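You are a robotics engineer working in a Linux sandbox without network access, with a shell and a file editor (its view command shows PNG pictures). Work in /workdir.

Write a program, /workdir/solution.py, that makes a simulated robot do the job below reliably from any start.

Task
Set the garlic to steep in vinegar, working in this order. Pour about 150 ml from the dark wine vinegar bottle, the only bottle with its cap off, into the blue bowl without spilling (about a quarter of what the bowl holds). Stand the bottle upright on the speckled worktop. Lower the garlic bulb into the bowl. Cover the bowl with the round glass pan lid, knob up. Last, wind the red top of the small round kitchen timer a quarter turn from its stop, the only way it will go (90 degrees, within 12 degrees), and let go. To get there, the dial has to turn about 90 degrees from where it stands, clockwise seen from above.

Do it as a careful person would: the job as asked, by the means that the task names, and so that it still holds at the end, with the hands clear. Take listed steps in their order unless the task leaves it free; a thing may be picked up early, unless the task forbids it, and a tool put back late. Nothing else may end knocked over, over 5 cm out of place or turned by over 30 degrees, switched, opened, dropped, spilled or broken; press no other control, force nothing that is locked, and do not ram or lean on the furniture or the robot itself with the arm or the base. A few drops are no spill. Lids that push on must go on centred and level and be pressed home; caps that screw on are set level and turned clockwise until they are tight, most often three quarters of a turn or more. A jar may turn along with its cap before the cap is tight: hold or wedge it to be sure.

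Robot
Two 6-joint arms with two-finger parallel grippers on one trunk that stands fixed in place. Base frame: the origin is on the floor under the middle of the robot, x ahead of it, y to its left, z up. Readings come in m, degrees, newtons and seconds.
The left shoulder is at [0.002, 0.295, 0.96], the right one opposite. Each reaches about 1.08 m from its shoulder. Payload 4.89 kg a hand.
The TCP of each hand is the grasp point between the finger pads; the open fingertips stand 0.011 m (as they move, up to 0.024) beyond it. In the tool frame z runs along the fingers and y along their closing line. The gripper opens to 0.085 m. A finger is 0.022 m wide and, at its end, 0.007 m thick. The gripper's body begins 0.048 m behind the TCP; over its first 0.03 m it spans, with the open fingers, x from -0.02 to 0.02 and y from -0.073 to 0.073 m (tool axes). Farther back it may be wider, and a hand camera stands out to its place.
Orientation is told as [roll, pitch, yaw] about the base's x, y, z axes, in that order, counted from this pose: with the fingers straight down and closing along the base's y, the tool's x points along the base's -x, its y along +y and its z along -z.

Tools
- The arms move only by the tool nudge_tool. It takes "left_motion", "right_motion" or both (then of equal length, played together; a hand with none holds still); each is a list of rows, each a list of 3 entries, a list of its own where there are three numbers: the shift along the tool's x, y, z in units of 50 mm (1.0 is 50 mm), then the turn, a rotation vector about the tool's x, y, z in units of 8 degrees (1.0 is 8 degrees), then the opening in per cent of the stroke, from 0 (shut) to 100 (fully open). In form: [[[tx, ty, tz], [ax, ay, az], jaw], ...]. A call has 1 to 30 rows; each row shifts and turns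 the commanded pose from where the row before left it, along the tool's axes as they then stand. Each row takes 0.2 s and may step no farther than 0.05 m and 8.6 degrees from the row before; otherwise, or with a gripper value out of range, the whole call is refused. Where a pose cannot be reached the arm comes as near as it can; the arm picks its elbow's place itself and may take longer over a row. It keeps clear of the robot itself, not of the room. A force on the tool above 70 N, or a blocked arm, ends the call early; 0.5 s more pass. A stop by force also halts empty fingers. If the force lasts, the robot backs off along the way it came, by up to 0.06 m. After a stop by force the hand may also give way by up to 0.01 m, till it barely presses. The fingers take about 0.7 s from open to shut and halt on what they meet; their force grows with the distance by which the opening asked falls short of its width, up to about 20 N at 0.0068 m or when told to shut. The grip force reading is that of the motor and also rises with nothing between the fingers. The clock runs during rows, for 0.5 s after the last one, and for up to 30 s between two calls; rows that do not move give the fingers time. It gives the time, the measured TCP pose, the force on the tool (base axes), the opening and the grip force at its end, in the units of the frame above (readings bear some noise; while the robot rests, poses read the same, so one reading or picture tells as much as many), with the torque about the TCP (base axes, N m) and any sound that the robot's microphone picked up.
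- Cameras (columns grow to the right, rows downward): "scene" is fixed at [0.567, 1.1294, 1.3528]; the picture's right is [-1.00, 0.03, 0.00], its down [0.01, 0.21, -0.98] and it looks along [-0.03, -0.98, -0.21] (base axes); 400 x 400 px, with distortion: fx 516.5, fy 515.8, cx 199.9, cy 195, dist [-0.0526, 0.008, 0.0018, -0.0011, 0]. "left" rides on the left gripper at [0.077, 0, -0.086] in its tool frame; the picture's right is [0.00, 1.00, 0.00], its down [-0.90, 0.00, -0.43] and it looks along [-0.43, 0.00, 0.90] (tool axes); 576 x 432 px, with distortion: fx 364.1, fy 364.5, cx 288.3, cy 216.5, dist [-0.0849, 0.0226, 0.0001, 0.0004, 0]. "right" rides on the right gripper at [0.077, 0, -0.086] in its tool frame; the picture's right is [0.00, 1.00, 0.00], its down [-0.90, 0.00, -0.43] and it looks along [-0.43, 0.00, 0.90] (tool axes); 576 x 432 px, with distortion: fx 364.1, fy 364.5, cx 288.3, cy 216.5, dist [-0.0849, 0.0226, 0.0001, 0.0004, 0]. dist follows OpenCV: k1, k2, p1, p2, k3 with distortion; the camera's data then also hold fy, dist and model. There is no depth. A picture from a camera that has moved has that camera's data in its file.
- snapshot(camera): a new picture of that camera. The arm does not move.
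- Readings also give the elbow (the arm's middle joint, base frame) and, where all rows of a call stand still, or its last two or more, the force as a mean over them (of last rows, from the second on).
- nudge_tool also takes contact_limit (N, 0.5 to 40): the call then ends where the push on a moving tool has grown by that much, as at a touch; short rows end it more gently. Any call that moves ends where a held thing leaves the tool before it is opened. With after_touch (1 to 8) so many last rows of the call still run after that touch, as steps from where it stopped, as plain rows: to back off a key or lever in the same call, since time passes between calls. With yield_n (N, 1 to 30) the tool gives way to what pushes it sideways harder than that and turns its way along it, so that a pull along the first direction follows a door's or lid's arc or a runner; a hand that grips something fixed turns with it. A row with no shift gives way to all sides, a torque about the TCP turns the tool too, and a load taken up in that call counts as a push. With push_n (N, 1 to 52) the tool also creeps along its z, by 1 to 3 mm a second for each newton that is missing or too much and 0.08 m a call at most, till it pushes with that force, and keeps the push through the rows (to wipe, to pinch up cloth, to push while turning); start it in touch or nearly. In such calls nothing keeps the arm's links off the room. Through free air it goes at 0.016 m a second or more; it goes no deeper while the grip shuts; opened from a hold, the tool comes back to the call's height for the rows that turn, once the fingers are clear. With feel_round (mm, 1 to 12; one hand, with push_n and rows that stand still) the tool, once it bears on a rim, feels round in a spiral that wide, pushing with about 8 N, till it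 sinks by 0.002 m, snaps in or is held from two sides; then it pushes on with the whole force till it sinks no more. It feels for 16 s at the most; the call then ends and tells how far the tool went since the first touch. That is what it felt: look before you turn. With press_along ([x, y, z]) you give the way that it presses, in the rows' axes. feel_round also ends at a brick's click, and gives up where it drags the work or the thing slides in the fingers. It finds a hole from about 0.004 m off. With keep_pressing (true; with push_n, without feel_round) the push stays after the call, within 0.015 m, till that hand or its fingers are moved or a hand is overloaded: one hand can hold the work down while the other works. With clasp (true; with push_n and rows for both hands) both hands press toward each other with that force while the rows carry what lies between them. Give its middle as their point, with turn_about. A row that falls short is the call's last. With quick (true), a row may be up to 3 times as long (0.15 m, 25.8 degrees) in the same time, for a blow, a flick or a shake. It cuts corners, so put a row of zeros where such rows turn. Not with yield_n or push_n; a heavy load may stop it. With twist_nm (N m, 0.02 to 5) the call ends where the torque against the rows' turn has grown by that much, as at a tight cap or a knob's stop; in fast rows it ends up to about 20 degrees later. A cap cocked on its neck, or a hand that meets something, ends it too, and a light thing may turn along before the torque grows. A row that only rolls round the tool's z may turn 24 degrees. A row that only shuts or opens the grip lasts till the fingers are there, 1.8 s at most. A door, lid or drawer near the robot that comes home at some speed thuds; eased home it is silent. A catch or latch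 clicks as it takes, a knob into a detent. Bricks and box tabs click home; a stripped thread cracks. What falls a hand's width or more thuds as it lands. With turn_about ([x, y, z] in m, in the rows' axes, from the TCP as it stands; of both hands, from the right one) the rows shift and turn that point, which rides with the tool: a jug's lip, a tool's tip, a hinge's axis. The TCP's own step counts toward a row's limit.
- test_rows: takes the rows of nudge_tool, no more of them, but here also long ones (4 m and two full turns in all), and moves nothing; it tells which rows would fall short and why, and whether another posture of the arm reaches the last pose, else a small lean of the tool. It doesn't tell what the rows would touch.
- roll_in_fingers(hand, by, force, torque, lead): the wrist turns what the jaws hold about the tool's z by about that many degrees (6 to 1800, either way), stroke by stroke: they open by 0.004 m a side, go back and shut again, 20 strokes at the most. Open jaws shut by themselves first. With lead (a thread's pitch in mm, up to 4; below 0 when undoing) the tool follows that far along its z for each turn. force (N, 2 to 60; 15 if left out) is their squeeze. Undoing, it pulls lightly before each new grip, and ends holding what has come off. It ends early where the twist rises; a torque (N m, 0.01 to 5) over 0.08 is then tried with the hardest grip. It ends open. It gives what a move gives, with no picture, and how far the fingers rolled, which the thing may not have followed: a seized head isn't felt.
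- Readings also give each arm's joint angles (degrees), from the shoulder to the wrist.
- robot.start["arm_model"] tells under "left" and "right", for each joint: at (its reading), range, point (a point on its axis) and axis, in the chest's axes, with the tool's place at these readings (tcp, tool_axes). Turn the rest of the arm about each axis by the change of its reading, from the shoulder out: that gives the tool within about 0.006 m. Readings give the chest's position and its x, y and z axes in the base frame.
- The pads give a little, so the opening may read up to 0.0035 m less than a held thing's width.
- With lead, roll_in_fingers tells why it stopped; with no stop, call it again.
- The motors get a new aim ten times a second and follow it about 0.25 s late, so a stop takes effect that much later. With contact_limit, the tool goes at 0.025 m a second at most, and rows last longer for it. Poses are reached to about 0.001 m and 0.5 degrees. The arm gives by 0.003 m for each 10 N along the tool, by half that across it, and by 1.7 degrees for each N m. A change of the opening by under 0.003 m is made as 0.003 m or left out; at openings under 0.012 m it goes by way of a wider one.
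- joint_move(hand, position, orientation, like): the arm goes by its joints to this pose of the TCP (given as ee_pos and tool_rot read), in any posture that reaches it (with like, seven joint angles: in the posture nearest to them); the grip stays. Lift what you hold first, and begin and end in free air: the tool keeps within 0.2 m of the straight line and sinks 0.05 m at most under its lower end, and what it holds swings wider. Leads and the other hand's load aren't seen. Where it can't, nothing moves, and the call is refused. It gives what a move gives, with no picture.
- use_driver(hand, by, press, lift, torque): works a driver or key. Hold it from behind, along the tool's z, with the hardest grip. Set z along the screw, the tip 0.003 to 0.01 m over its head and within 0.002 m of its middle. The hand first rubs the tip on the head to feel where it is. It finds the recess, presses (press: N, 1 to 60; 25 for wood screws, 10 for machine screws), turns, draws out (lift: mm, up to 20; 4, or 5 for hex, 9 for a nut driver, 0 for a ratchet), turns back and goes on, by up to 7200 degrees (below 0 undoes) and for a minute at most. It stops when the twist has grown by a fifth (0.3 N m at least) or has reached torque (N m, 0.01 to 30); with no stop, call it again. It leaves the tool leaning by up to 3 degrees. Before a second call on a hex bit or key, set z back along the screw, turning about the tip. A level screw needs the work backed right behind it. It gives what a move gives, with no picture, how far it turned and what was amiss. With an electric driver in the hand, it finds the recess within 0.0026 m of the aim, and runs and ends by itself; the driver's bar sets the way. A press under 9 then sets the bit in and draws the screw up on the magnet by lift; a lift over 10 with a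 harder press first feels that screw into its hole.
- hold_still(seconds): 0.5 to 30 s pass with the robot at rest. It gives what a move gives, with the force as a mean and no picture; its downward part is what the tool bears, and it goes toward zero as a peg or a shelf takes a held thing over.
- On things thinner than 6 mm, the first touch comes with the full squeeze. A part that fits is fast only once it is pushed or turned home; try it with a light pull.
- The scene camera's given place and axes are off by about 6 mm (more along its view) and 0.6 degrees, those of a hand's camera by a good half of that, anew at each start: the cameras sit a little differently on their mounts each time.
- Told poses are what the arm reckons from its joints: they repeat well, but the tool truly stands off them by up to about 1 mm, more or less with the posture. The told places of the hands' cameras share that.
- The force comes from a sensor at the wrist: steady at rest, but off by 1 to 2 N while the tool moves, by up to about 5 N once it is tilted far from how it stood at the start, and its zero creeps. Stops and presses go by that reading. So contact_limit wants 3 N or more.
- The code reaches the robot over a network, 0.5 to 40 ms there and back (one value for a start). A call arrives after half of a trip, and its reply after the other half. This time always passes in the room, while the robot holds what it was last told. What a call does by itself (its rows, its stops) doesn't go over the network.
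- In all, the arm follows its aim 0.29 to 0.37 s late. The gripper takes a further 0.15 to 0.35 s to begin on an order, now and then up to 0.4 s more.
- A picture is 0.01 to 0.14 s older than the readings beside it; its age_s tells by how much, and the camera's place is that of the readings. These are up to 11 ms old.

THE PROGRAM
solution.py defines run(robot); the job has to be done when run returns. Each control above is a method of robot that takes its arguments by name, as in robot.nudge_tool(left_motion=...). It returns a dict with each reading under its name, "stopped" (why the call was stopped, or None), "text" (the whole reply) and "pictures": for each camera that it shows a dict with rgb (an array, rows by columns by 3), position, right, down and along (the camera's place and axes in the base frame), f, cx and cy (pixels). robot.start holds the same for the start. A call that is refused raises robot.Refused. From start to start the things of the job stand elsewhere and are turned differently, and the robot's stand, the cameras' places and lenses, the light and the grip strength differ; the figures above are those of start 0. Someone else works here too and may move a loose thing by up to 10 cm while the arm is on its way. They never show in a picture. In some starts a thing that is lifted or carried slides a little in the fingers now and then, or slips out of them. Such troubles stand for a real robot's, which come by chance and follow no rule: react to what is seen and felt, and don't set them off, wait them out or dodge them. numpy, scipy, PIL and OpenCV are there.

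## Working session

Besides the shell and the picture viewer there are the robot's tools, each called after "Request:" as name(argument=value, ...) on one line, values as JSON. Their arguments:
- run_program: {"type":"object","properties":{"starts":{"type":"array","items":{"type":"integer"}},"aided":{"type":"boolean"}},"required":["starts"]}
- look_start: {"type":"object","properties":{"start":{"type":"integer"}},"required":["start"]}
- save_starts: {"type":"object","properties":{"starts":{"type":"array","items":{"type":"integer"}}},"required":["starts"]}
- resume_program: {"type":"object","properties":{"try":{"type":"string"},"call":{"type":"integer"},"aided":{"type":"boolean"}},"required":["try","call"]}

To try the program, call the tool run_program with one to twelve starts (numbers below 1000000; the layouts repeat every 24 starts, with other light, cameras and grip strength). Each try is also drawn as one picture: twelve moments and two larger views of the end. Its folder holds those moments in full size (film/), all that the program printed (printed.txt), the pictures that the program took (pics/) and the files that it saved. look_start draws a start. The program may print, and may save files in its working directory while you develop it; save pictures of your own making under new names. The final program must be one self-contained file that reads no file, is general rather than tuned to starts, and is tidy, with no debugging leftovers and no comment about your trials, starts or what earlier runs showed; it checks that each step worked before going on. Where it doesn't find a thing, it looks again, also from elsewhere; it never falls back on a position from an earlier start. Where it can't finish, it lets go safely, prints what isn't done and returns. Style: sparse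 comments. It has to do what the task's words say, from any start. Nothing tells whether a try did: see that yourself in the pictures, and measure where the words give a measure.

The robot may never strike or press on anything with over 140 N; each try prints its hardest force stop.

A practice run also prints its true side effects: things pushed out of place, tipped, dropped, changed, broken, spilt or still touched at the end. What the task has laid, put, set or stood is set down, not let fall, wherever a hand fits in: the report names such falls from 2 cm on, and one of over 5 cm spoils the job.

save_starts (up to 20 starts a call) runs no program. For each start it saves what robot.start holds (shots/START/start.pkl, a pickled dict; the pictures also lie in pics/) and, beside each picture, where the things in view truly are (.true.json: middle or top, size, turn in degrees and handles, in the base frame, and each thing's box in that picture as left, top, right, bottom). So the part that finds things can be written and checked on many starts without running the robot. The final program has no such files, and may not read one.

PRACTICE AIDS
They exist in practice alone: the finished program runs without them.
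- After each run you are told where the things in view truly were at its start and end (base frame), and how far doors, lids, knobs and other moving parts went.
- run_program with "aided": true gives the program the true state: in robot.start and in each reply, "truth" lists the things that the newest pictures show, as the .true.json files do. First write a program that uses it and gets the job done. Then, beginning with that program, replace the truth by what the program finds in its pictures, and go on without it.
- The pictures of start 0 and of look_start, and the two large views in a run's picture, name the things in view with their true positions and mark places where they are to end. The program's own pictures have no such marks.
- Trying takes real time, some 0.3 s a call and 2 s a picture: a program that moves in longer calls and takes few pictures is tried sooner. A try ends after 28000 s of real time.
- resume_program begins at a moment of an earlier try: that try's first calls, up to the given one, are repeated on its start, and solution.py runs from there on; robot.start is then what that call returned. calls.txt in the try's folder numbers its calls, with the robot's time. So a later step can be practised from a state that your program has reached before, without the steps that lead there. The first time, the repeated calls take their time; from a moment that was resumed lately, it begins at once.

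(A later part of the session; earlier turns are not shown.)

Request:
run_program(starts=[120,123,126,129,132,135,138,141])

```text
start 120: the program ran to its end; ended at 289 s after 176 calls; force stops 0; side effects: none; picture: runs/020_start120/film.png
truly, at the start (base frame, m): wine vinegar bottle middle [0.784, 0.111, 1.071], turned -2.0 degrees; cereal bowl middle [0.56, -0.14, 0.979], turned -90.0 degrees; corner worktop top [0.68, -0.24, 0.945], turned -90.0 degrees; garlic bulb middle [0.69, 0.128, 0.973], turned -85.0 degrees; saucepan lid middle [0.5, 0.04, 0.974], turned -90.0 degrees; dial middle [0.422, -0.262, 0.993], turned to 0.0 degrees (shut 0.0, open 355.0); front large ring knob middle [0.39, 0.54, 0.872], turned to 0.0 degrees (shut 0.0, open 150.0); front small ring knob middle [0.39, 0.425, 0.872], turned to 0.0 degrees (shut 0.0, open 150.0); kitchen timer middle [0.422, -0.262, 0.962], turned -165.0 degrees; mixer lid middle [0.72, -0.37, 1.26], turned -90.0 degrees; back small ring knob middle [0.39, 0.31, 0.872], turned to 0.0 degrees (shut 0.0, open 150.0); mixer jug middle [0.668, -0.37, 1.129], turned -90.0 degrees
truly, at the end (base frame, m): wine vinegar bottle middle [0.76, 0.071, 1.071], turned -20.0 degrees; cereal bowl middle [0.56, -0.14, 0.979], turned -90.0 degrees; corner worktop top [0.68, -0.24, 0.945], turned -90.0 degrees; garlic bulb middle [0.558, -0.142, 0.981], turned -113.0 degrees; saucepan lid middle [0.559, -0.142, 1.042], turned -80.0 degrees; dial middle [0.422, -0.262, 0.993], turned to 90.0 degrees (shut 0.0, open 355.0); jug mixer plug middle [0.47, -0.628, 1.1], turned -180.0 degrees; mixer lid middle [0.72, -0.37, 1.26], turned -90.0 degrees; mixer jug middle [0.668, -0.37, 1.129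], turned -90.0 degrees; mixer dial middle [0.529, -0.43, 0.989], turned to 0.0 degrees (shut 0.0, open 90.0); kitchen timer middle [0.422, -0.262, 0.962], turned -166.0 degrees; jug mixer cord middle [0.523, -0.584, 0.972]; jug mixer middle [0.694, -0.37, 1.101], turned -90.0 degrees
truly, parts that move: dial turns from 0 (shut) to 355 (open) degrees: 0 at the start, 0 to 90.7 on the way, 90 at the end; front large ring knob turns from 0 (shut) to 150 (open) degrees: 0 at the start, 0 to 0 on the way, 0 at the end; front small ring knob turns from 0 (shut) to 150 (open) degrees: 0 at the start, 0 to 0 on the way, 0 at the end; back small ring knob turns from 0 (shut) to 150 (open) degrees: 0 at the start, 0 to 0 on the way, 0 at the end; back large ring knob turns from 0 (shut) to 150 (open) degrees: 0 at the start, 0 to 0 on the way, 0 at the end; mixer dial turns from 0 (shut) to 90 (open) degrees: 0 at the start, 0 to 0 on the way, 0 at the end; top corner unit drawer slides from 0 (shut) to 475 (open) mm: 0 at the start, 0 to 0 on the way, 0 at the end
Done: about 150 ml poured, timer wound by 92 degrees

start 123: the program ran to its end; ended at 288 s after 182 calls; force stops 0; side effects: none; picture: runs/020_start123/film.png
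truly, at the start (base frame, m): wine vinegar bottle middle [0.804, 0.11, 1.071], turned -159.0 degrees; cereal bowl middle [0.485, -0.145, 0.979], turned 4.0 degrees; corner worktop top [0.68, -0.24, 0.945], turned -90.0 degrees; garlic bulb middle [0.762, 0.025, 0.973], turned -90.0 degrees; saucepan lid middle [0.5, 0.04, 0.974], turned -90.0 degrees; dial middle [0.443, -0.424, 0.993], turned to 0.0 degrees (shut 0.0, open 355.0); mixer lid middle [0.72, -0.37, 1.26], turned -90.0 degrees; mixer jug middle [0.667, -0.37, 1.129], turned -90.0 degrees; mixer dial middle [0.529, -0.43, 0.989], turned to 0.0 degrees (shut 0.0, open 90.0); kitchen timer middle [0.443, -0.424, 0.962], turned -179.0 degrees; front large ring knob middle [0.39, 0.54, 0.872], turned to 0.0 degrees (shut 0.0, open 150.0); jug mixer plug middle [0.47, -0.628, 1.1], turned 180.0 degrees; jug mixer middle [0.694, -0.37, 1.101], turned -90.0 degrees; bicarbonate lid middle [0.728, -0.05, 1.061], turned -162.0 degrees
truly, at the end (base frame, m): wine vinegar bottle middle [0.64, -0.108, 1.071], turned 172.0 degrees; cereal bowl middle [0.485, -0.145, 0.979], turned 4.0 degrees; corner worktop top [0.68, -0.24, 0.945], turned -90.0 degrees; garlic bulb middle [0.481, -0.144, 0.981], turned -80.0 degrees; saucepan lid middle [0.485, -0.146, 1.042], turned -110.0 degrees; dial middle [0.443, -0.424, 0.993], turned to 90.8 degrees (shut 0.0, open 355.0); jug mixer plug middle [0.47, -0.628, 1.1], turned 180.0 degrees; mixer lid middle [0.72, -0.37, 1.26], turned -90.0 degrees; mixer jug middle [0.667, -0.37, 1.129], turned -90.0 degrees; mixer dial middle [0.529, -0.43, 0.989], turned to 0.0 degrees (shut 0.0, open 90.0); kitchen timer middle [0.443, -0.424, 0.962], turned -179.0 degrees; jug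 mixer cord middle [0.523, -0.584, 0.972]; jug mixer middle [0.694, -0.37, 1.101], turned -90.0 degrees; back small ring knob middle [0.39, 0.31, 0.872], turned to 0.0 degrees (shut 0.0, open 150.0); back large ring knob middle [0.39, 0.195, 0.872], turned to 0.0 degrees (shut 0.0, open 150.0); front small ring knob middle [0.39, 0.425, 0.872], turned to 0.0 degrees (shut 0.0, open 150.0)
truly, parts that move: dial turns from 0 (shut) to 355 (open) degrees: 0 at the start, 0 to 91.6 on the way, 90.8 at the end; mixer dial turns from 0 (shut) to 90 (open) degrees: 0 at the start, 0 to 0 on the way, 0 at the end; front large ring knob turns from 0 (shut) to 150 (open) degrees: 0 at the start, 0 to 0 on the way, 0 at the end; back small ring knob turns from 0 (shut) to 150 (open) degrees: 0 at the start, 0 to 0 on the way, 0 at the end; back large ring knob turns from 0 (shut) to 150 (open) degrees: 0 at the start, 0 to 0 on the way, 0 at the end; front small ring knob turns from 0 (shut) to 150 (open) degrees: 0 at the start, 0 to 0 on the way, 0 at the end; top corner unit drawer slides from 0 (shut) to 475 (open) mm: 0 at the start, 0 to 0 on the way, 0 at the end; oven temperature dial turns from 0 (shut) to 260 (open) degrees: 0 at the start, 0 to 0 on the way, 0 at the end
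Done: about 154 ml poured, timer wound by 92 degrees

start 126: the program ran to its end; ended at 314 s after 206 calls; force stops 0; side effects: none; picture: runs/020_start126/film.png
truly, at the start (base frame, m): wine vinegar bottle middle [0.804, 0.11, 1.071], turned -159.0 degrees; cereal bowl middle [0.571, -0.143, 0.979], turned 12.0 degrees; corner worktop top [0.68, -0.24, 0.945], turned -90.0 degrees; garlic bulb middle [0.762, 0.025, 0.973], turned -90.0 degrees; saucepan lid middle [0.467, 0.063, 0.974], turned -171.0 degrees; dial middle [0.49, -0.305, 0.993], turned to 0.0 degrees (shut 0.0, open 355.0); front large ring knob middle [0.39, 0.54, 0.872], turned to 0.0 degrees (shut 0.0, open 150.0); front small ring knob middle [0.39, 0.425, 0.872], turned to 0.0 degrees (shut 0.0, open 150.0); kitchen timer middle [0.49, -0.305, 0.962], turned -178.0 degrees; mixer lid middle [0.72, -0.37, 1.26], turned -90.0 degrees; back small ring knob middle [0.39, 0.31, 0.872], turned to 0.0 degrees (shut 0.0, open 150.0); mixer jug middle [0.667, -0.37, 1.129], turned -90.0 degrees
truly, at the end (base frame, m): wine vinegar bottle middle [0.617, 0.0, 1.071], turned -158.0 degrees; cereal bowl middle [0.571, -0.143, 0.979], turned 12.0 degrees; corner worktop top [0.68, -0.24, 0.945], turned -90.0 degrees; garlic bulb middle [0.568, -0.144, 0.981], turned -112.0 degrees; saucepan lid middle [0.57, -0.143, 1.042], turned -152.0 degrees; dial middle [0.49, -0.305, 0.993], turned to 87.1 degrees (shut 0.0, open 355.0); jug mixer plug middle [0.47, -0.628, 1.1], turned 180.0 degrees; mixer lid middle [0.72, -0.37, 1.26], turned -90.0 degrees; mixer jug middle [0.667, -0.37, 1.129], turned -90.0 degrees; mixer dial middle [0.529, -0.43, 0.989], turned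 to 0.0 degrees (shut 0.0, open 90.0); kitchen timer middle [0.49, -0.305, 0.962], turned -180.0 degrees; jug mixer cord middle [0.523, -0.584, 0.972]; jug mixer middle [0.694, -0.37, 1.101], turned -90.0 degrees
truly, parts that move: dial turns from 0 (shut) to 355 (open) degrees: 0 at the start, 0 to 87.8 on the way, 87.1 at the end; front large ring knob turns from 0 (shut) to 150 (open) degrees: 0 at the start, 0 to 0 on the way, 0 at the end; front small ring knob turns from 0 (shut) to 150 (open) degrees: 0 at the start, 0 to 0 on the way, 0 at the end; back small ring knob turns from 0 (shut) to 150 (open) degrees: 0 at the start, 0 to 0 on the way, 0 at the end; back large ring knob turns from 0 (shut) to 150 (open) degrees: 0 at the start, 0 to 0 on the way, 0 at the end; mixer dial turns from 0 (shut) to 90 (open) degrees: 0 at the start, 0 to 0 on the way, 0 at the end; top corner unit drawer slides from 0 (shut) to 475 (open) mm: 0 at the start, 0 to 0 on the way, 0 at the end
Done: about 153 ml poured, timer wound by 92 degrees

start 129: the program ran to its end; ended at 286 s after 179 calls; force stops 0; side effects: none; picture: runs/020_start129/film.png
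truly, at the start (base frame, m): wine vinegar bottle middle [0.779, 0.115, 1.071], turned 95.0 degrees; cereal bowl middle [0.56, -0.14, 0.979], turned -90.0 degrees; corner worktop top [0.68, -0.24, 0.945], turned -90.0 degrees; garlic bulb middle [0.762, 0.025, 0.973], turned -90.0 degrees; saucepan lid middle [0.492, 0.062, 0.974], turned 76.0 degrees; dial middle [0.479, -0.396, 0.993], turned to 0.0 degrees (shut 0.0, open 355.0); mixer lid middle [0.72, -0.37, 1.26], turned -90.0 degrees; mixer jug middle [0.667, -0.37, 1.129], turned -90.0 degrees; front large ring knob middle [0.39, 0.54, 0.872], turned to 0.0 degrees (shut 0.0, open 150.0); kitchen timer middle [0.479, -0.396, 0.962], turned 179.0 degrees; mixer dial middle [0.529, -0.43, 0.989], turned to 0.0 degrees (shut 0.0, open 90.0); front small ring knob middle [0.39, 0.425, 0.872], turned to 0.0 degrees (shut 0.0, open 150.0); bicarbonate lid middle [0.728, -0.05, 1.061], turned -162.0 degrees; jug mixer middle [0.694, -0.37, 1.101], turned -90.0 degrees; wine vinegar bottle cap middle [0.72, -0.18, 0.954], turned -90.0 degrees; back small ring knob middle [0.39, 0.31, 0.872], turned to 0.0 degrees (shut 0.0, open 150.0)
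truly, at the end (base frame, m): wine vinegar bottle middle [0.628, -0.013, 1.071], turned 106.0 degrees; cereal bowl middle [0.56, -0.14, 0.979], turned -90.0 degrees; corner worktop top [0.68, -0.24, 0.945], turned -90.0 degrees; garlic bulb middle [0.552, -0.133, 0.981], turned -87.0 degrees; saucepan lid middle [0.559, -0.141, 1.042], turned 26.0 degrees; dial middle [0.478, -0.397, 0.993], turned to 90.6 degrees (shut 0.0, open 355.0); jug mixer plug middle [0.47, -0.628, 1.1], turned 180.0 degrees; mixer lid middle [0.72, -0.37, 1.26], turned -90.0 degrees; mixer jug middle [0.667, -0.37, 1.129], turned -90.0 degrees; mixer dial middle [0.529, -0.43, 0.989], turned to 0.0 degrees (shut 0.0, open 90.0); kitchen timer middle [0.478, -0.397, 0.962], turned 179.0 degrees; jug mixer cord middle [0.523, -0.584, 0.972]; jug mixer middle [0.694, -0.37, 1.101], turned -90.0 degrees; back small ring knob middle [0.39, 0.31, 0.872], turned to 0.0 degrees (shut 0.0, open 150.0); back large ring knob middle [0.39, 0.195, 0.872], turned to 0.0 degrees (shut 0.0, open 150.0); front small ring knob middle [0.39, 0.425, 0.872], turned to 0.0 degrees (shut 0.0, open 150.0)
truly, parts that move: dial turns from 0 (shut) to 355 (open) degrees: 0 at the start, 0 to 91.3 on the way, 90.6 at the end; front large ring knob turns from 0 (shut) to 150 (open) degrees: 0 at the start, 0 to 0 on the way, 0 at the end; mixer dial turns from 0 (shut) to 90 (open) degrees: 0 at the start, 0 to 0 on the way, 0 at the end; front small ring knob turns from 0 (shut) to 150 (open) degrees: 0 at the start, 0 to 0 on the way, 0 at the end; back small ring knob turns from 0 (shut) to 150 (open) degrees: 0 at the start, 0 to 0 on the way, 0 at the end; back large ring knob turns from 0 (shut) to 150 (open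) degrees: 0 at the start, 0 to 0 on the way, 0 at the end; top corner unit drawer slides from 0 (shut) to 475 (open) mm: 0 at the start, 0 to 0 on the way, 0 at the end; oven temperature dial turns from 0 (shut) to 260 (open) degrees: 0 at the start, 0 to 0 on the way, 0 at the end
Done: about 145 ml poured, timer wound by 92 degrees

start 132: the program ran to its end; ended at 368 s after 240 calls; force stops 0; side effects: none; picture: runs/020_start132/film.png
truly, at the start (base frame, m): wine vinegar bottle middle [0.669, 0.09, 1.071], turned -153.0 degrees; cereal bowl middle [0.56, -0.14, 0.979], turned -90.0 degrees; garlic bulb middle [0.762, 0.025, 0.973], turned -90.0 degrees; saucepan lid middle [0.5, 0.04, 0.974], turned -90.0 degrees; dial middle [0.423, -0.215, 0.993], turned to 0.0 degrees (shut 0.0, open 355.0); mixer lid middle [0.72, -0.37, 1.26], turned -90.0 degrees; mixer jug middle [0.667, -0.37, 1.129], turned -90.0 degrees; kitchen timer middle [0.423, -0.215, 0.962], turned 117.0 degrees; mixer dial middle [0.529, -0.43, 0.989], turned to 0.0 degrees (shut 0.0, open 90.0); jug mixer middle [0.694, -0.37, 1.101], turned -90.0 degrees; bicarbonate lid middle [0.728, -0.05, 1.061], turned -162.0 degrees; wine vinegar bottle cap middle [0.72, -0.18, 0.954], turned -90.0 degrees; soy sauce bottle cap middle [0.835, -0.185, 1.112], turned -161.0 degrees; back large ring knob middle [0.39, 0.195, 0.872], turned to 0.0 degrees (shut 0.0, open 150.0); olive oil bottle cap middle [0.846, -0.095, 1.218], turned -98.0 degrees; bicarbonate tub middle [0.728, -0.05, 1.004], turned -162.0 degrees
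truly, at the end (base frame, m): wine vinegar bottle middle [0.64, -0.013, 1.071], turned -153.0 degrees; cereal bowl middle [0.56, -0.14, 0.979], turned -90.0 degrees; corner worktop top [0.68, -0.24, 0.945], turned -90.0 degrees; garlic bulb middle [0.552, -0.148, 0.979], turned -30.0 degrees; saucepan lid middle [0.559, -0.141, 1.042], turned -70.0 degrees; dial middle [0.423, -0.215, 0.993], turned to 90.1 degrees (shut 0.0, open 355.0); jug mixer plug middle [0.47, -0.628, 1.1], turned 180.0 degrees; mixer lid middle [0.72, -0.37, 1.26], turned -90.0 degrees; mixer jug middle [0.667, -0.37, 1.129], turned -90.0 degrees; mixer dial middle [0.529, -0.43, 0.989], turned to 0.0 degrees (shut 0.0, open 90.0); kitchen timer middle [0.423, -0.215, 0.962], turned 116.0 degrees; jug mixer cord middle [0.523, -0.584, 0.972]; jug mixer middle [0.694, -0.37, 1.101], turned -90.0 degrees
truly, parts that move: dial turns from 0 (shut) to 355 (open) degrees: 0 at the start, 0 to 90.9 on the way, 90.1 at the end; mixer dial turns from 0 (shut) to 90 (open) degrees: 0 at the start, 0 to 0 on the way, 0 at the end; back large ring knob turns from 0 (shut) to 150 (open) degrees: 0 at the start, 0 to 0 on the way, 0 at the end; back small ring knob turns from 0 (shut) to 150 (open) degrees: 0 at the start, 0 to 0 on the way, 0 at the end; front small ring knob turns from 0 (shut) to 150 (open) degrees: 0 at the start, 0 to 0 on the way, 0 at the end; top corner unit drawer slides from 0 (shut) to 475 (open) mm: 0 at the start, 0 to 0 on the way, 0 at the end
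add_garlic: the garlic is slipping
add_garlic: the garlic slipped out
add_garlic: the garlic is slipping
add_garlic: the garlic slipped out
cover_bowl: the lid slipped out
Done: about 153 ml poured, timer wound by 92 degrees

start 135: the program ran to its end; ended at 304 s after 187 calls; force stops 0; side effects: none; picture: runs/020_start135/film.png
truly, at the start (base frame, m): wine vinegar bottle middle [0.877, 0.118, 1.071], turned 180.0 degrees; cereal bowl middle [0.66, -0.14, 0.979], turned -90.0 degrees; corner worktop top [0.78, -0.24, 0.945], turned -90.0 degrees; garlic bulb middle [0.792, 0.114, 0.973], turned 74.0 degrees; saucepan lid middle [0.578, 0.058, 0.974], turned 85.0 degrees; dial middle [0.514, -0.24, 0.993], turned to 0.0 degrees (shut 0.0, open 355.0); kitchen timer middle [0.514, -0.24, 0.962], turned -11.0 degrees; mixer lid middle [0.82, -0.37, 1.26], turned -90.0 degrees; mixer jug middle [0.767, -0.37, 1.129], turned -90.0 degrees; mixer dial middle [0.629, -0.43, 0.989], turned to 0.0 degrees (shut 0.0, open 90.0); jug mixer plug middle [0.57, -0.628, 1.1], turned 180.0 degrees; back large ring knob middle [0.49, 0.195, 0.872], turned to 0.0 degrees (shut 0.0, open 150.0); jug mixer middle [0.794, -0.37, 1.101], turned -90.0 degrees; back small ring knob middle [0.49, 0.31, 0.872], turned to 0.0 degrees (shut 0.0, open 150.0); jug mixer cord middle [0.623, -0.584, 0.972]; wine vinegar bottle cap middle [0.82, -0.18, 0.954], turned -90.0 degrees
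truly, at the end (base frame, m): wine vinegar bottle middle [0.856, 0.046, 1.071], turned 171.0 degrees; cereal bowl middle [0.66, -0.14, 0.979], turned -90.0 degrees; corner worktop top [0.78, -0.24, 0.945], turned -90.0 degrees; garlic bulb middle [0.656, -0.141, 0.981], turned 43.0 degrees; saucepan lid middle [0.659, -0.141, 1.042], turned 41.0 degrees; dial middle [0.515, -0.239, 0.993], turned to 89.6 degrees (shut 0.0, open 355.0); jug mixer plug middle [0.57, -0.628, 1.1], turned 180.0 degrees; mixer dial middle [0.629, -0.43, 0.989], turned to 0.0 degrees (shut 0.0, open 90.0); kitchen timer middle [0.515, -0.239, 0.962], turned -12.0 degrees; mixer lid middle [0.82, -0.37, 1.26], turned -90.0 degrees; back small ring knob middle [0.49, 0.31, 0.872], turned to 0.0 degrees (shut 0.0, open 150.0); mixer jug middle [0.767, -0.37, 1.129], turned -90.0 degrees; back large ring knob middle [0.49, 0.195, 0.872], turned to 0.0 degrees (shut 0.0, open 150.0); jug mixer cord middle [0.623, -0.584, 0.972]
truly, parts that move: dial turns from 0 (shut) to 355 (open) degrees: 0 at the start, 0 to 90.4 on the way, 89.6 at the end; mixer dial turns from 0 (shut) to 90 (open) degrees: 0 at the start, 0 to 0 on the way, 0 at the end; back large ring knob turns from 0 (shut) to 150 (open) degrees: 0 at the start, 0 to 0 on the way, 0 at the end; back small ring knob turns from 0 (shut) to 150 (open) degrees: 0 at the start, 0 to 0 on the way, 0 at the end; front small ring knob turns from 0 (shut) to 150 (open) degrees: 0 at the start, 0 to 0 on the way, 0 at the end; top corner unit drawer slides from 0 (shut) to 475 (open) mm: 0 at the start, 0 to 0 on the way, 0 at the end; oven temperature dial turns from 0 (shut) to 260 (open) degrees: 0 at the start, 0 to 0 on the way,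 0 at the end
Done: about 154 ml poured, timer wound by 92 degrees

start 138: the program ran to its end; ended at 297 s after 190 calls; force stops 0; side effects: none; picture: runs/020_start138/film.png
truly, at the start (base frame, m): wine vinegar bottle middle [0.762, 0.116, 1.071], turned -81.0 degrees; cereal bowl middle [0.471, -0.146, 0.979], turned 0.0 degrees; garlic bulb middle [0.63, -0.118, 0.973], turned -162.0 degrees; saucepan lid middle [0.503, 0.068, 0.974], turned -172.0 degrees; dial middle [0.463, -0.426, 0.993], turned to 0.0 degrees (shut 0.0, open 355.0); mixer lid middle [0.72, -0.37, 1.26], turned -90.0 degrees; mixer jug middle [0.667, -0.37, 1.129], turned -90.0 degrees; mixer dial middle [0.529, -0.43, 0.989], turned to 0.0 degrees (shut 0.0, open 90.0); kitchen timer middle [0.463, -0.426, 0.962], turned 147.0 degrees; jug mixer plug middle [0.47, -0.628, 1.1], turned 180.0 degrees; jug mixer middle [0.694, -0.37, 1.101], turned -90.0 degrees; jug mixer cord middle [0.523, -0.584, 0.972]; bicarbonate lid middle [0.728, -0.05, 1.061], turned -162.0 degrees; wine vinegar bottle cap middle [0.72, -0.18, 0.954], turned -90.0 degrees; back large ring knob middle [0.39, 0.195, 0.872], turned to 0.0 degrees (shut 0.0, open 150.0)
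truly, at the end (base frame, m): wine vinegar bottle middle [0.748, 0.095, 1.071], turned -77.0 degrees; cereal bowl middle [0.471, -0.146, 0.979], turned 0.0 degrees; corner worktop top [0.68, -0.24, 0.945], turned -90.0 degrees; garlic bulb middle [0.471, -0.145, 0.981], turned -172.0 degrees; saucepan lid middle [0.471, -0.145, 1.042], turned 157.0 degrees; dial middle [0.463, -0.426, 0.993], turned to 91.0 degrees (shut 0.0, open 355.0); jug mixer plug middle [0.47, -0.628, 1.1], turned 180.0 degrees; mixer lid middle [0.72, -0.37, 1.26], turned -90.0 degrees; mixer jug middle [0.667, -0.37, 1.129], turned -90.0 degrees; mixer dial middle [0.529, -0.43, 0.989], turned to 0.0 degrees (shut 0.0, open 90.0); kitchen timer middle [0.463, -0.426, 0.962], turned 147.0 degrees; jug mixer cord middle [0.523, -0.584, 0.972]; jug mixer middle [0.694, -0.37, 1.101], turned -90.0 degrees
truly, parts that move: dial turns from 0 (shut) to 355 (open) degrees: 0 at the start, 0 to 91.8 on the way, 91 at the end; mixer dial turns from 0 (shut) to 90 (open) degrees: 0 at the start, 0 to 0 on the way, 0 at the end; back large ring knob turns from 0 (shut) to 150 (open) degrees: 0 at the start, 0 to 0 on the way, 0 at the end; back small ring knob turns from 0 (shut) to 150 (open) degrees: 0 at the start, 0 to 0 on the way, 0 at the end; front small ring knob turns from 0 (shut) to 150 (open) degrees: 0 at the start, 0 to 0 on the way, 0 at the end; top corner unit drawer slides from 0 (shut) to 475 (open) mm: 0 at the start, 0 to 0 on the way, 0 at the end; oven temperature dial turns from 0 (shut) to 260 (open) degrees: 0 at the start, 0 to 0 on the way, 0 at the end
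Done: about 153 ml poured, timer wound by 92 degrees

start 141: the program ran to its end; ended at 326 s after 196 calls; force stops 0; side effects: none; picture: runs/020_start141/film.png
truly, at the start (base frame, m): wine vinegar bottle middle [0.854, 0.11, 1.071], turned -159.0 degrees; cereal bowl middle [0.561, -0.134, 0.979], turned 94.0 degrees; corner worktop top [0.73, -0.24, 0.945], turned -90.0 degrees; garlic bulb middle [0.812, 0.025, 0.973], turned -90.0 degrees; saucepan lid middle [0.567, 0.071, 0.974], turned 167.0 degrees; dial middle [0.513, -0.362, 0.993], turned to 0.0 degrees (shut 0.0, open 355.0); kitchen timer middle [0.513, -0.362, 0.962], turned -65.0 degrees; mixer lid middle [0.77, -0.37, 1.26], turned -90.0 degrees; mixer jug middle [0.717, -0.37, 1.129], turned -90.0 degrees; mixer dial middle [0.579, -0.43, 0.989], turned to 0.0 degrees (shut 0.0, open 90.0); jug mixer plug middle [0.52, -0.628, 1.1], turned 180.0 degrees; bicarbonate lid middle [0.778, -0.05, 1.061], turned -162.0 degrees
truly, at the end (base frame, m): wine vinegar bottle middle [0.711, -0.13, 1.071], turned -171.0 degrees; cereal bowl middle [0.561, -0.134, 0.979], turned 94.0 degrees; corner worktop top [0.73, -0.24, 0.945], turned -90.0 degrees; garlic bulb middle [0.552, -0.127, 0.981], turned -90.0 degrees; saucepan lid middle [0.561, -0.133, 1.042], turned 137.0 degrees; dial middle [0.514, -0.363, 0.993], turned to 88.2 degrees (shut 0.0, open 355.0); jug mixer plug middle [0.52, -0.628, 1.1], turned 180.0 degrees; kitchen timer middle [0.514, -0.363, 0.962], turned -68.0 degrees; mixer dial middle [0.579, -0.43, 0.989], turned to 0.0 degrees (shut 0.0, open 90.0); mixer lid middle [0.77, -0.37, 1.26], turned -90.0 degrees; mixer jug middle [0.717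, -0.37, 1.129], turned -90.0 degrees; jug mixer cord middle [0.573, -0.584, 0.972]; back small ring knob middle [0.44, 0.31, 0.872], turned to 0.0 degrees (shut 0.0, open 150.0); back large ring knob middle [0.44, 0.195, 0.872], turned to 0.0 degrees (shut 0.0, open 150.0)
truly, parts that move: dial turns from 0 (shut) to 355 (open) degrees: 0 at the start, 0 to 89 on the way, 88.2 at the end; mixer dial turns from 0 (shut) to 90 (open) degrees: 0 at the start, 0 to 0 on the way, 0 at the end; back small ring knob turns from 0 (shut) to 150 (open) degrees: 0 at the start, 0 to 0 on the way, 0 at the end; back large ring knob turns from 0 (shut) to 150 (open) degrees: 0 at the start, 0 to 0 on the way, 0 at the end; front small ring knob turns from 0 (shut) to 150 (open) degrees: 0 at the start, 0 to 0 on the way, 0 at the end; top corner unit drawer slides from 0 (shut) to 475 (open) mm: 0 at the start, 0 to 0 on the way, 0 at the end; oven temperature dial turns from 0 (shut) to 260 (open) degrees: 0 at the start, 0 to 0 on the way, 0 at the end; second corner unit drawer slides from 0 (shut) to 475 (open) mm: 0 at the start, 0 to 0 on the way, 0 at the end
Done: about 154 ml poured, timer wound by 92 degrees
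```

View /workdir/runs/020_start132/film.png

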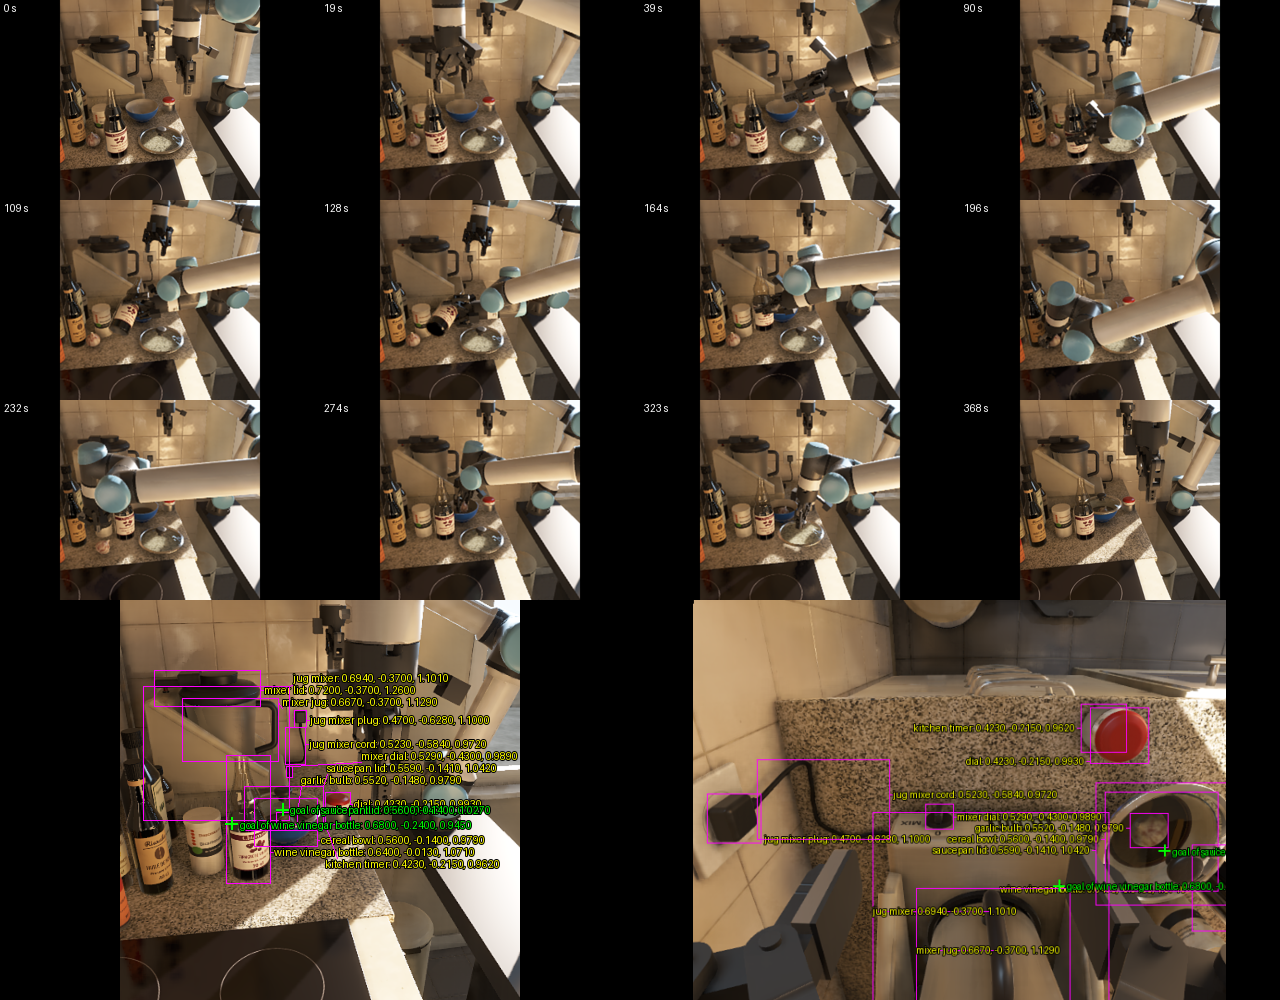

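```bash
cd /workdir/runs/020_start132 && ls | head; ls pics | wc -l; sed -n 105,215p calls.txt | cut -c1-200; ls pics | tail -110 | tr '\n' ' '
```

```text
calls.txt
film
film.png
pics
printed.txt
solution.py
192
105 136.2 s snapshot
106 137.2 s nudge_tool
107 137.2 s snapshot
108 138.2 s nudge_tool
109 138.2 s snapshot
110 139.2 s nudge_tool
111 139.2 s snapshot
112 141.7 s nudge_tool
113 147.2 s hold_still
114 147.2 s snapshot
115 152.6 s nudge_tool
116 154.5 s nudge_tool
117 155.9 s nudge_tool
118 155.9 s snapshot
119 159.2 s nudge_tool
120 164.4 s nudge_tool
121 168.6 s nudge_tool
122 170.3 s nudge_tool
123 173.1 s nudge_tool
124 173.1 s snapshot
125 176.6 s nudge_tool
126 180.5 s joint_move
127 181.5 s hold_still
128 185.6 s nudge_tool
129 185.6 s snapshot
130 187.9 s nudge_tool
131 187.9 s snapshot
132 190.3 s nudge_tool
133 190.3 s snapshot
134 192.7 s nudge_tool
135 192.7 s snapshot
136 196.1 s nudge_tool
137 198.2 s nudge_tool
138 199.7 s nudge_tool
139 202.0 s nudge_tool
140 202.9 s nudge_tool
141 205.4 s nudge_tool
142 207.0 s nudge_tool
143 208.7 s nudge_tool
144 208.7 s snapshot
145 210.9 s nudge_tool
146 210.9 s snapshot
147 214.2 s nudge_tool
148 214.2 s snapshot
149 216.5 s nudge_tool
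150 216.5 s snapshot
151 218.9 s nudge_tool
152 218.9 s snapshot
153 221.4 s nudge_tool
154 221.4 s snapshot
155 224.8 s nudge_tool
156 226.7 s nudge_tool
157 228.2 s nudge_tool
158 230.3 s nudge_tool
159 231.8 s nudge_tool
160 234.3 s nudge_tool
161 236.2 s nudge_tool
162 237.8 s nudge_tool
163 237.8 s snapshot
164 240.3 s nudge_tool
165 240.3 s snapshot
166 243.6 s nudge_tool
167 243.6 s snapshot
168 246.0 s nudge_tool
169 246.0 s snapshot
170 248.3 s nudge_tool
171 248.3 s snapshot
172 250.6 s nudge_tool
173 250.6 s snapshot
174 254.0 s nudge_tool
175 255.9 s nudge_tool
176 257.4 s nudge_tool
177 259.9 s nudge_tool
178 265.8 s nudge_tool
179 265.8 s snapshot
180 268.3 s nudge_tool
181 268.3 s snapshot
182 270.8 s nudge_tool
183 270.8 s snapshot
184 273.9 s nudge_tool
185 276.9 s nudge_tool
186 278.1 s nudge_tool
187 281.0 s nudge_tool
188 281.0 s snapshot
189 284.0 s nudge_tool
190 284.0 s snapshot
191 286.6 s nudge_tool
192 286.6 s snapshot
193 289.1 s nudge_tool
194 289.1 s snapshot
195 291.6 s nudge_tool
196 291.6 s snapshot
197 294.3 s nudge_tool
198 296.2 s nudge_tool
199 298.0 s nudge_tool
200 300.5 s nudge_tool
201 302.1 s nudge_tool
202 303.8 s nudge_tool
203 303.8 s snapshot
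204 306.0 s nudge_tool
205 306.0 s snapshot
206 308.7 s nudge_tool
207 308.7 s snapshot
208 311.2 s nudge_tool
209 311.2 s snapshot
210 313.8 s nudge_tool
211 313.8 s snapshot
212 316.4 s nudge_tool
213 316.4 s snapshot
214 319.2 s nudge_tool
215 320.6 s nudge_tool
101_right.json 101_right.png 104_right.json 104_right.png 106_right.json 106_right.png 108_right.json 108_right.png 110_right.json 110_right.png 112_right.json 112_right.png 114_right.json 114_right.png 116_right.json 116_right.png 119_right.json 119_right.png 121_right.json 121_right.png 123_right.json 123_right.png 125_right.json 125_right.png 127_right.json 127_right.png 131_right.json 131_right.png 136_right.json 136_right.png 144_left.json 144_left.png 150_left.json 150_left.png 152_left.json 152_left.png 154_left.json 154_left.png 156_left.json 156_left.png 167_left.json 167_left.png 169_left.json 169_left.png 171_left.json 171_left.png 173_left.json 173_left.png 176_left.json 176_left.png 178_left.json 178_left.png 188_left.json 188_left.png 190_left.json 190_left.png 192_left.json 192_left.png 195_left.json 195_left.png 197_left.json 197_left.png 199_left.json 199_left.png 206_left.json 206_left.png 208_left.json 208_left.png 210_left.json 210_left.png 216_left.json 216_left.png 218_left.json 218_left.png 220_left.json 220_left.png 223_left.json 223_left.png 225_left.json 225_left.png 232_left.json 232_left.png 235_left.json 235_left.png 237_left.json 237_left.png 239_left.json 239_left.png 241_left.json 241_left.png 243_left.json 243_left.png 249_left.json 249_left.png 251_left.json 251_left.png 255_left.json 255_left.png 256_left.json 256_left.png 260_right.json 260_right.png 262_right.json 262_right.png 264_right.json 264_right.png 267_right.json 267_right.png 270_right.json 270_right.png 
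```

```bash
cd /workdir/runs/020_start132 && python3 - <<'E'
import cv2, numpy as np
ids=[150,156,167,169,171,178,188,190,192,199,206,210,216,225,232,243]
ims=[]
for i in ids:
    im=cv2.imread(f'pics/{i:03d}_left.png'); im=cv2.resize(im,(384,288)); cv2.putText(im,str(i),(5,20),0,.7,(0,255,0),2); ims.append(im)
cv2.imwrite('/workdir/dev/m.png',np.vstack([np.hstack(ims[k:k+4]) for k in range(0,16,4)]))
E
cat pics/156_left.json | head -c 900
```

```text
{"position": [0.6719, 0.1283, 1.0576], "right": [0.6619, 0.7283, -0.1773], "down": [0.5322, -0.2901, 0.7954], "along": [0.5278, -0.6208, -0.5797], "f": 364.1, "cx": 288.3, "cy": 216.5, "fy": 364.5, "dist": [-0.0849, 0.0226, 0.0001, 0.0004, 0], "model": "radial", "age_s": 0.108}
```

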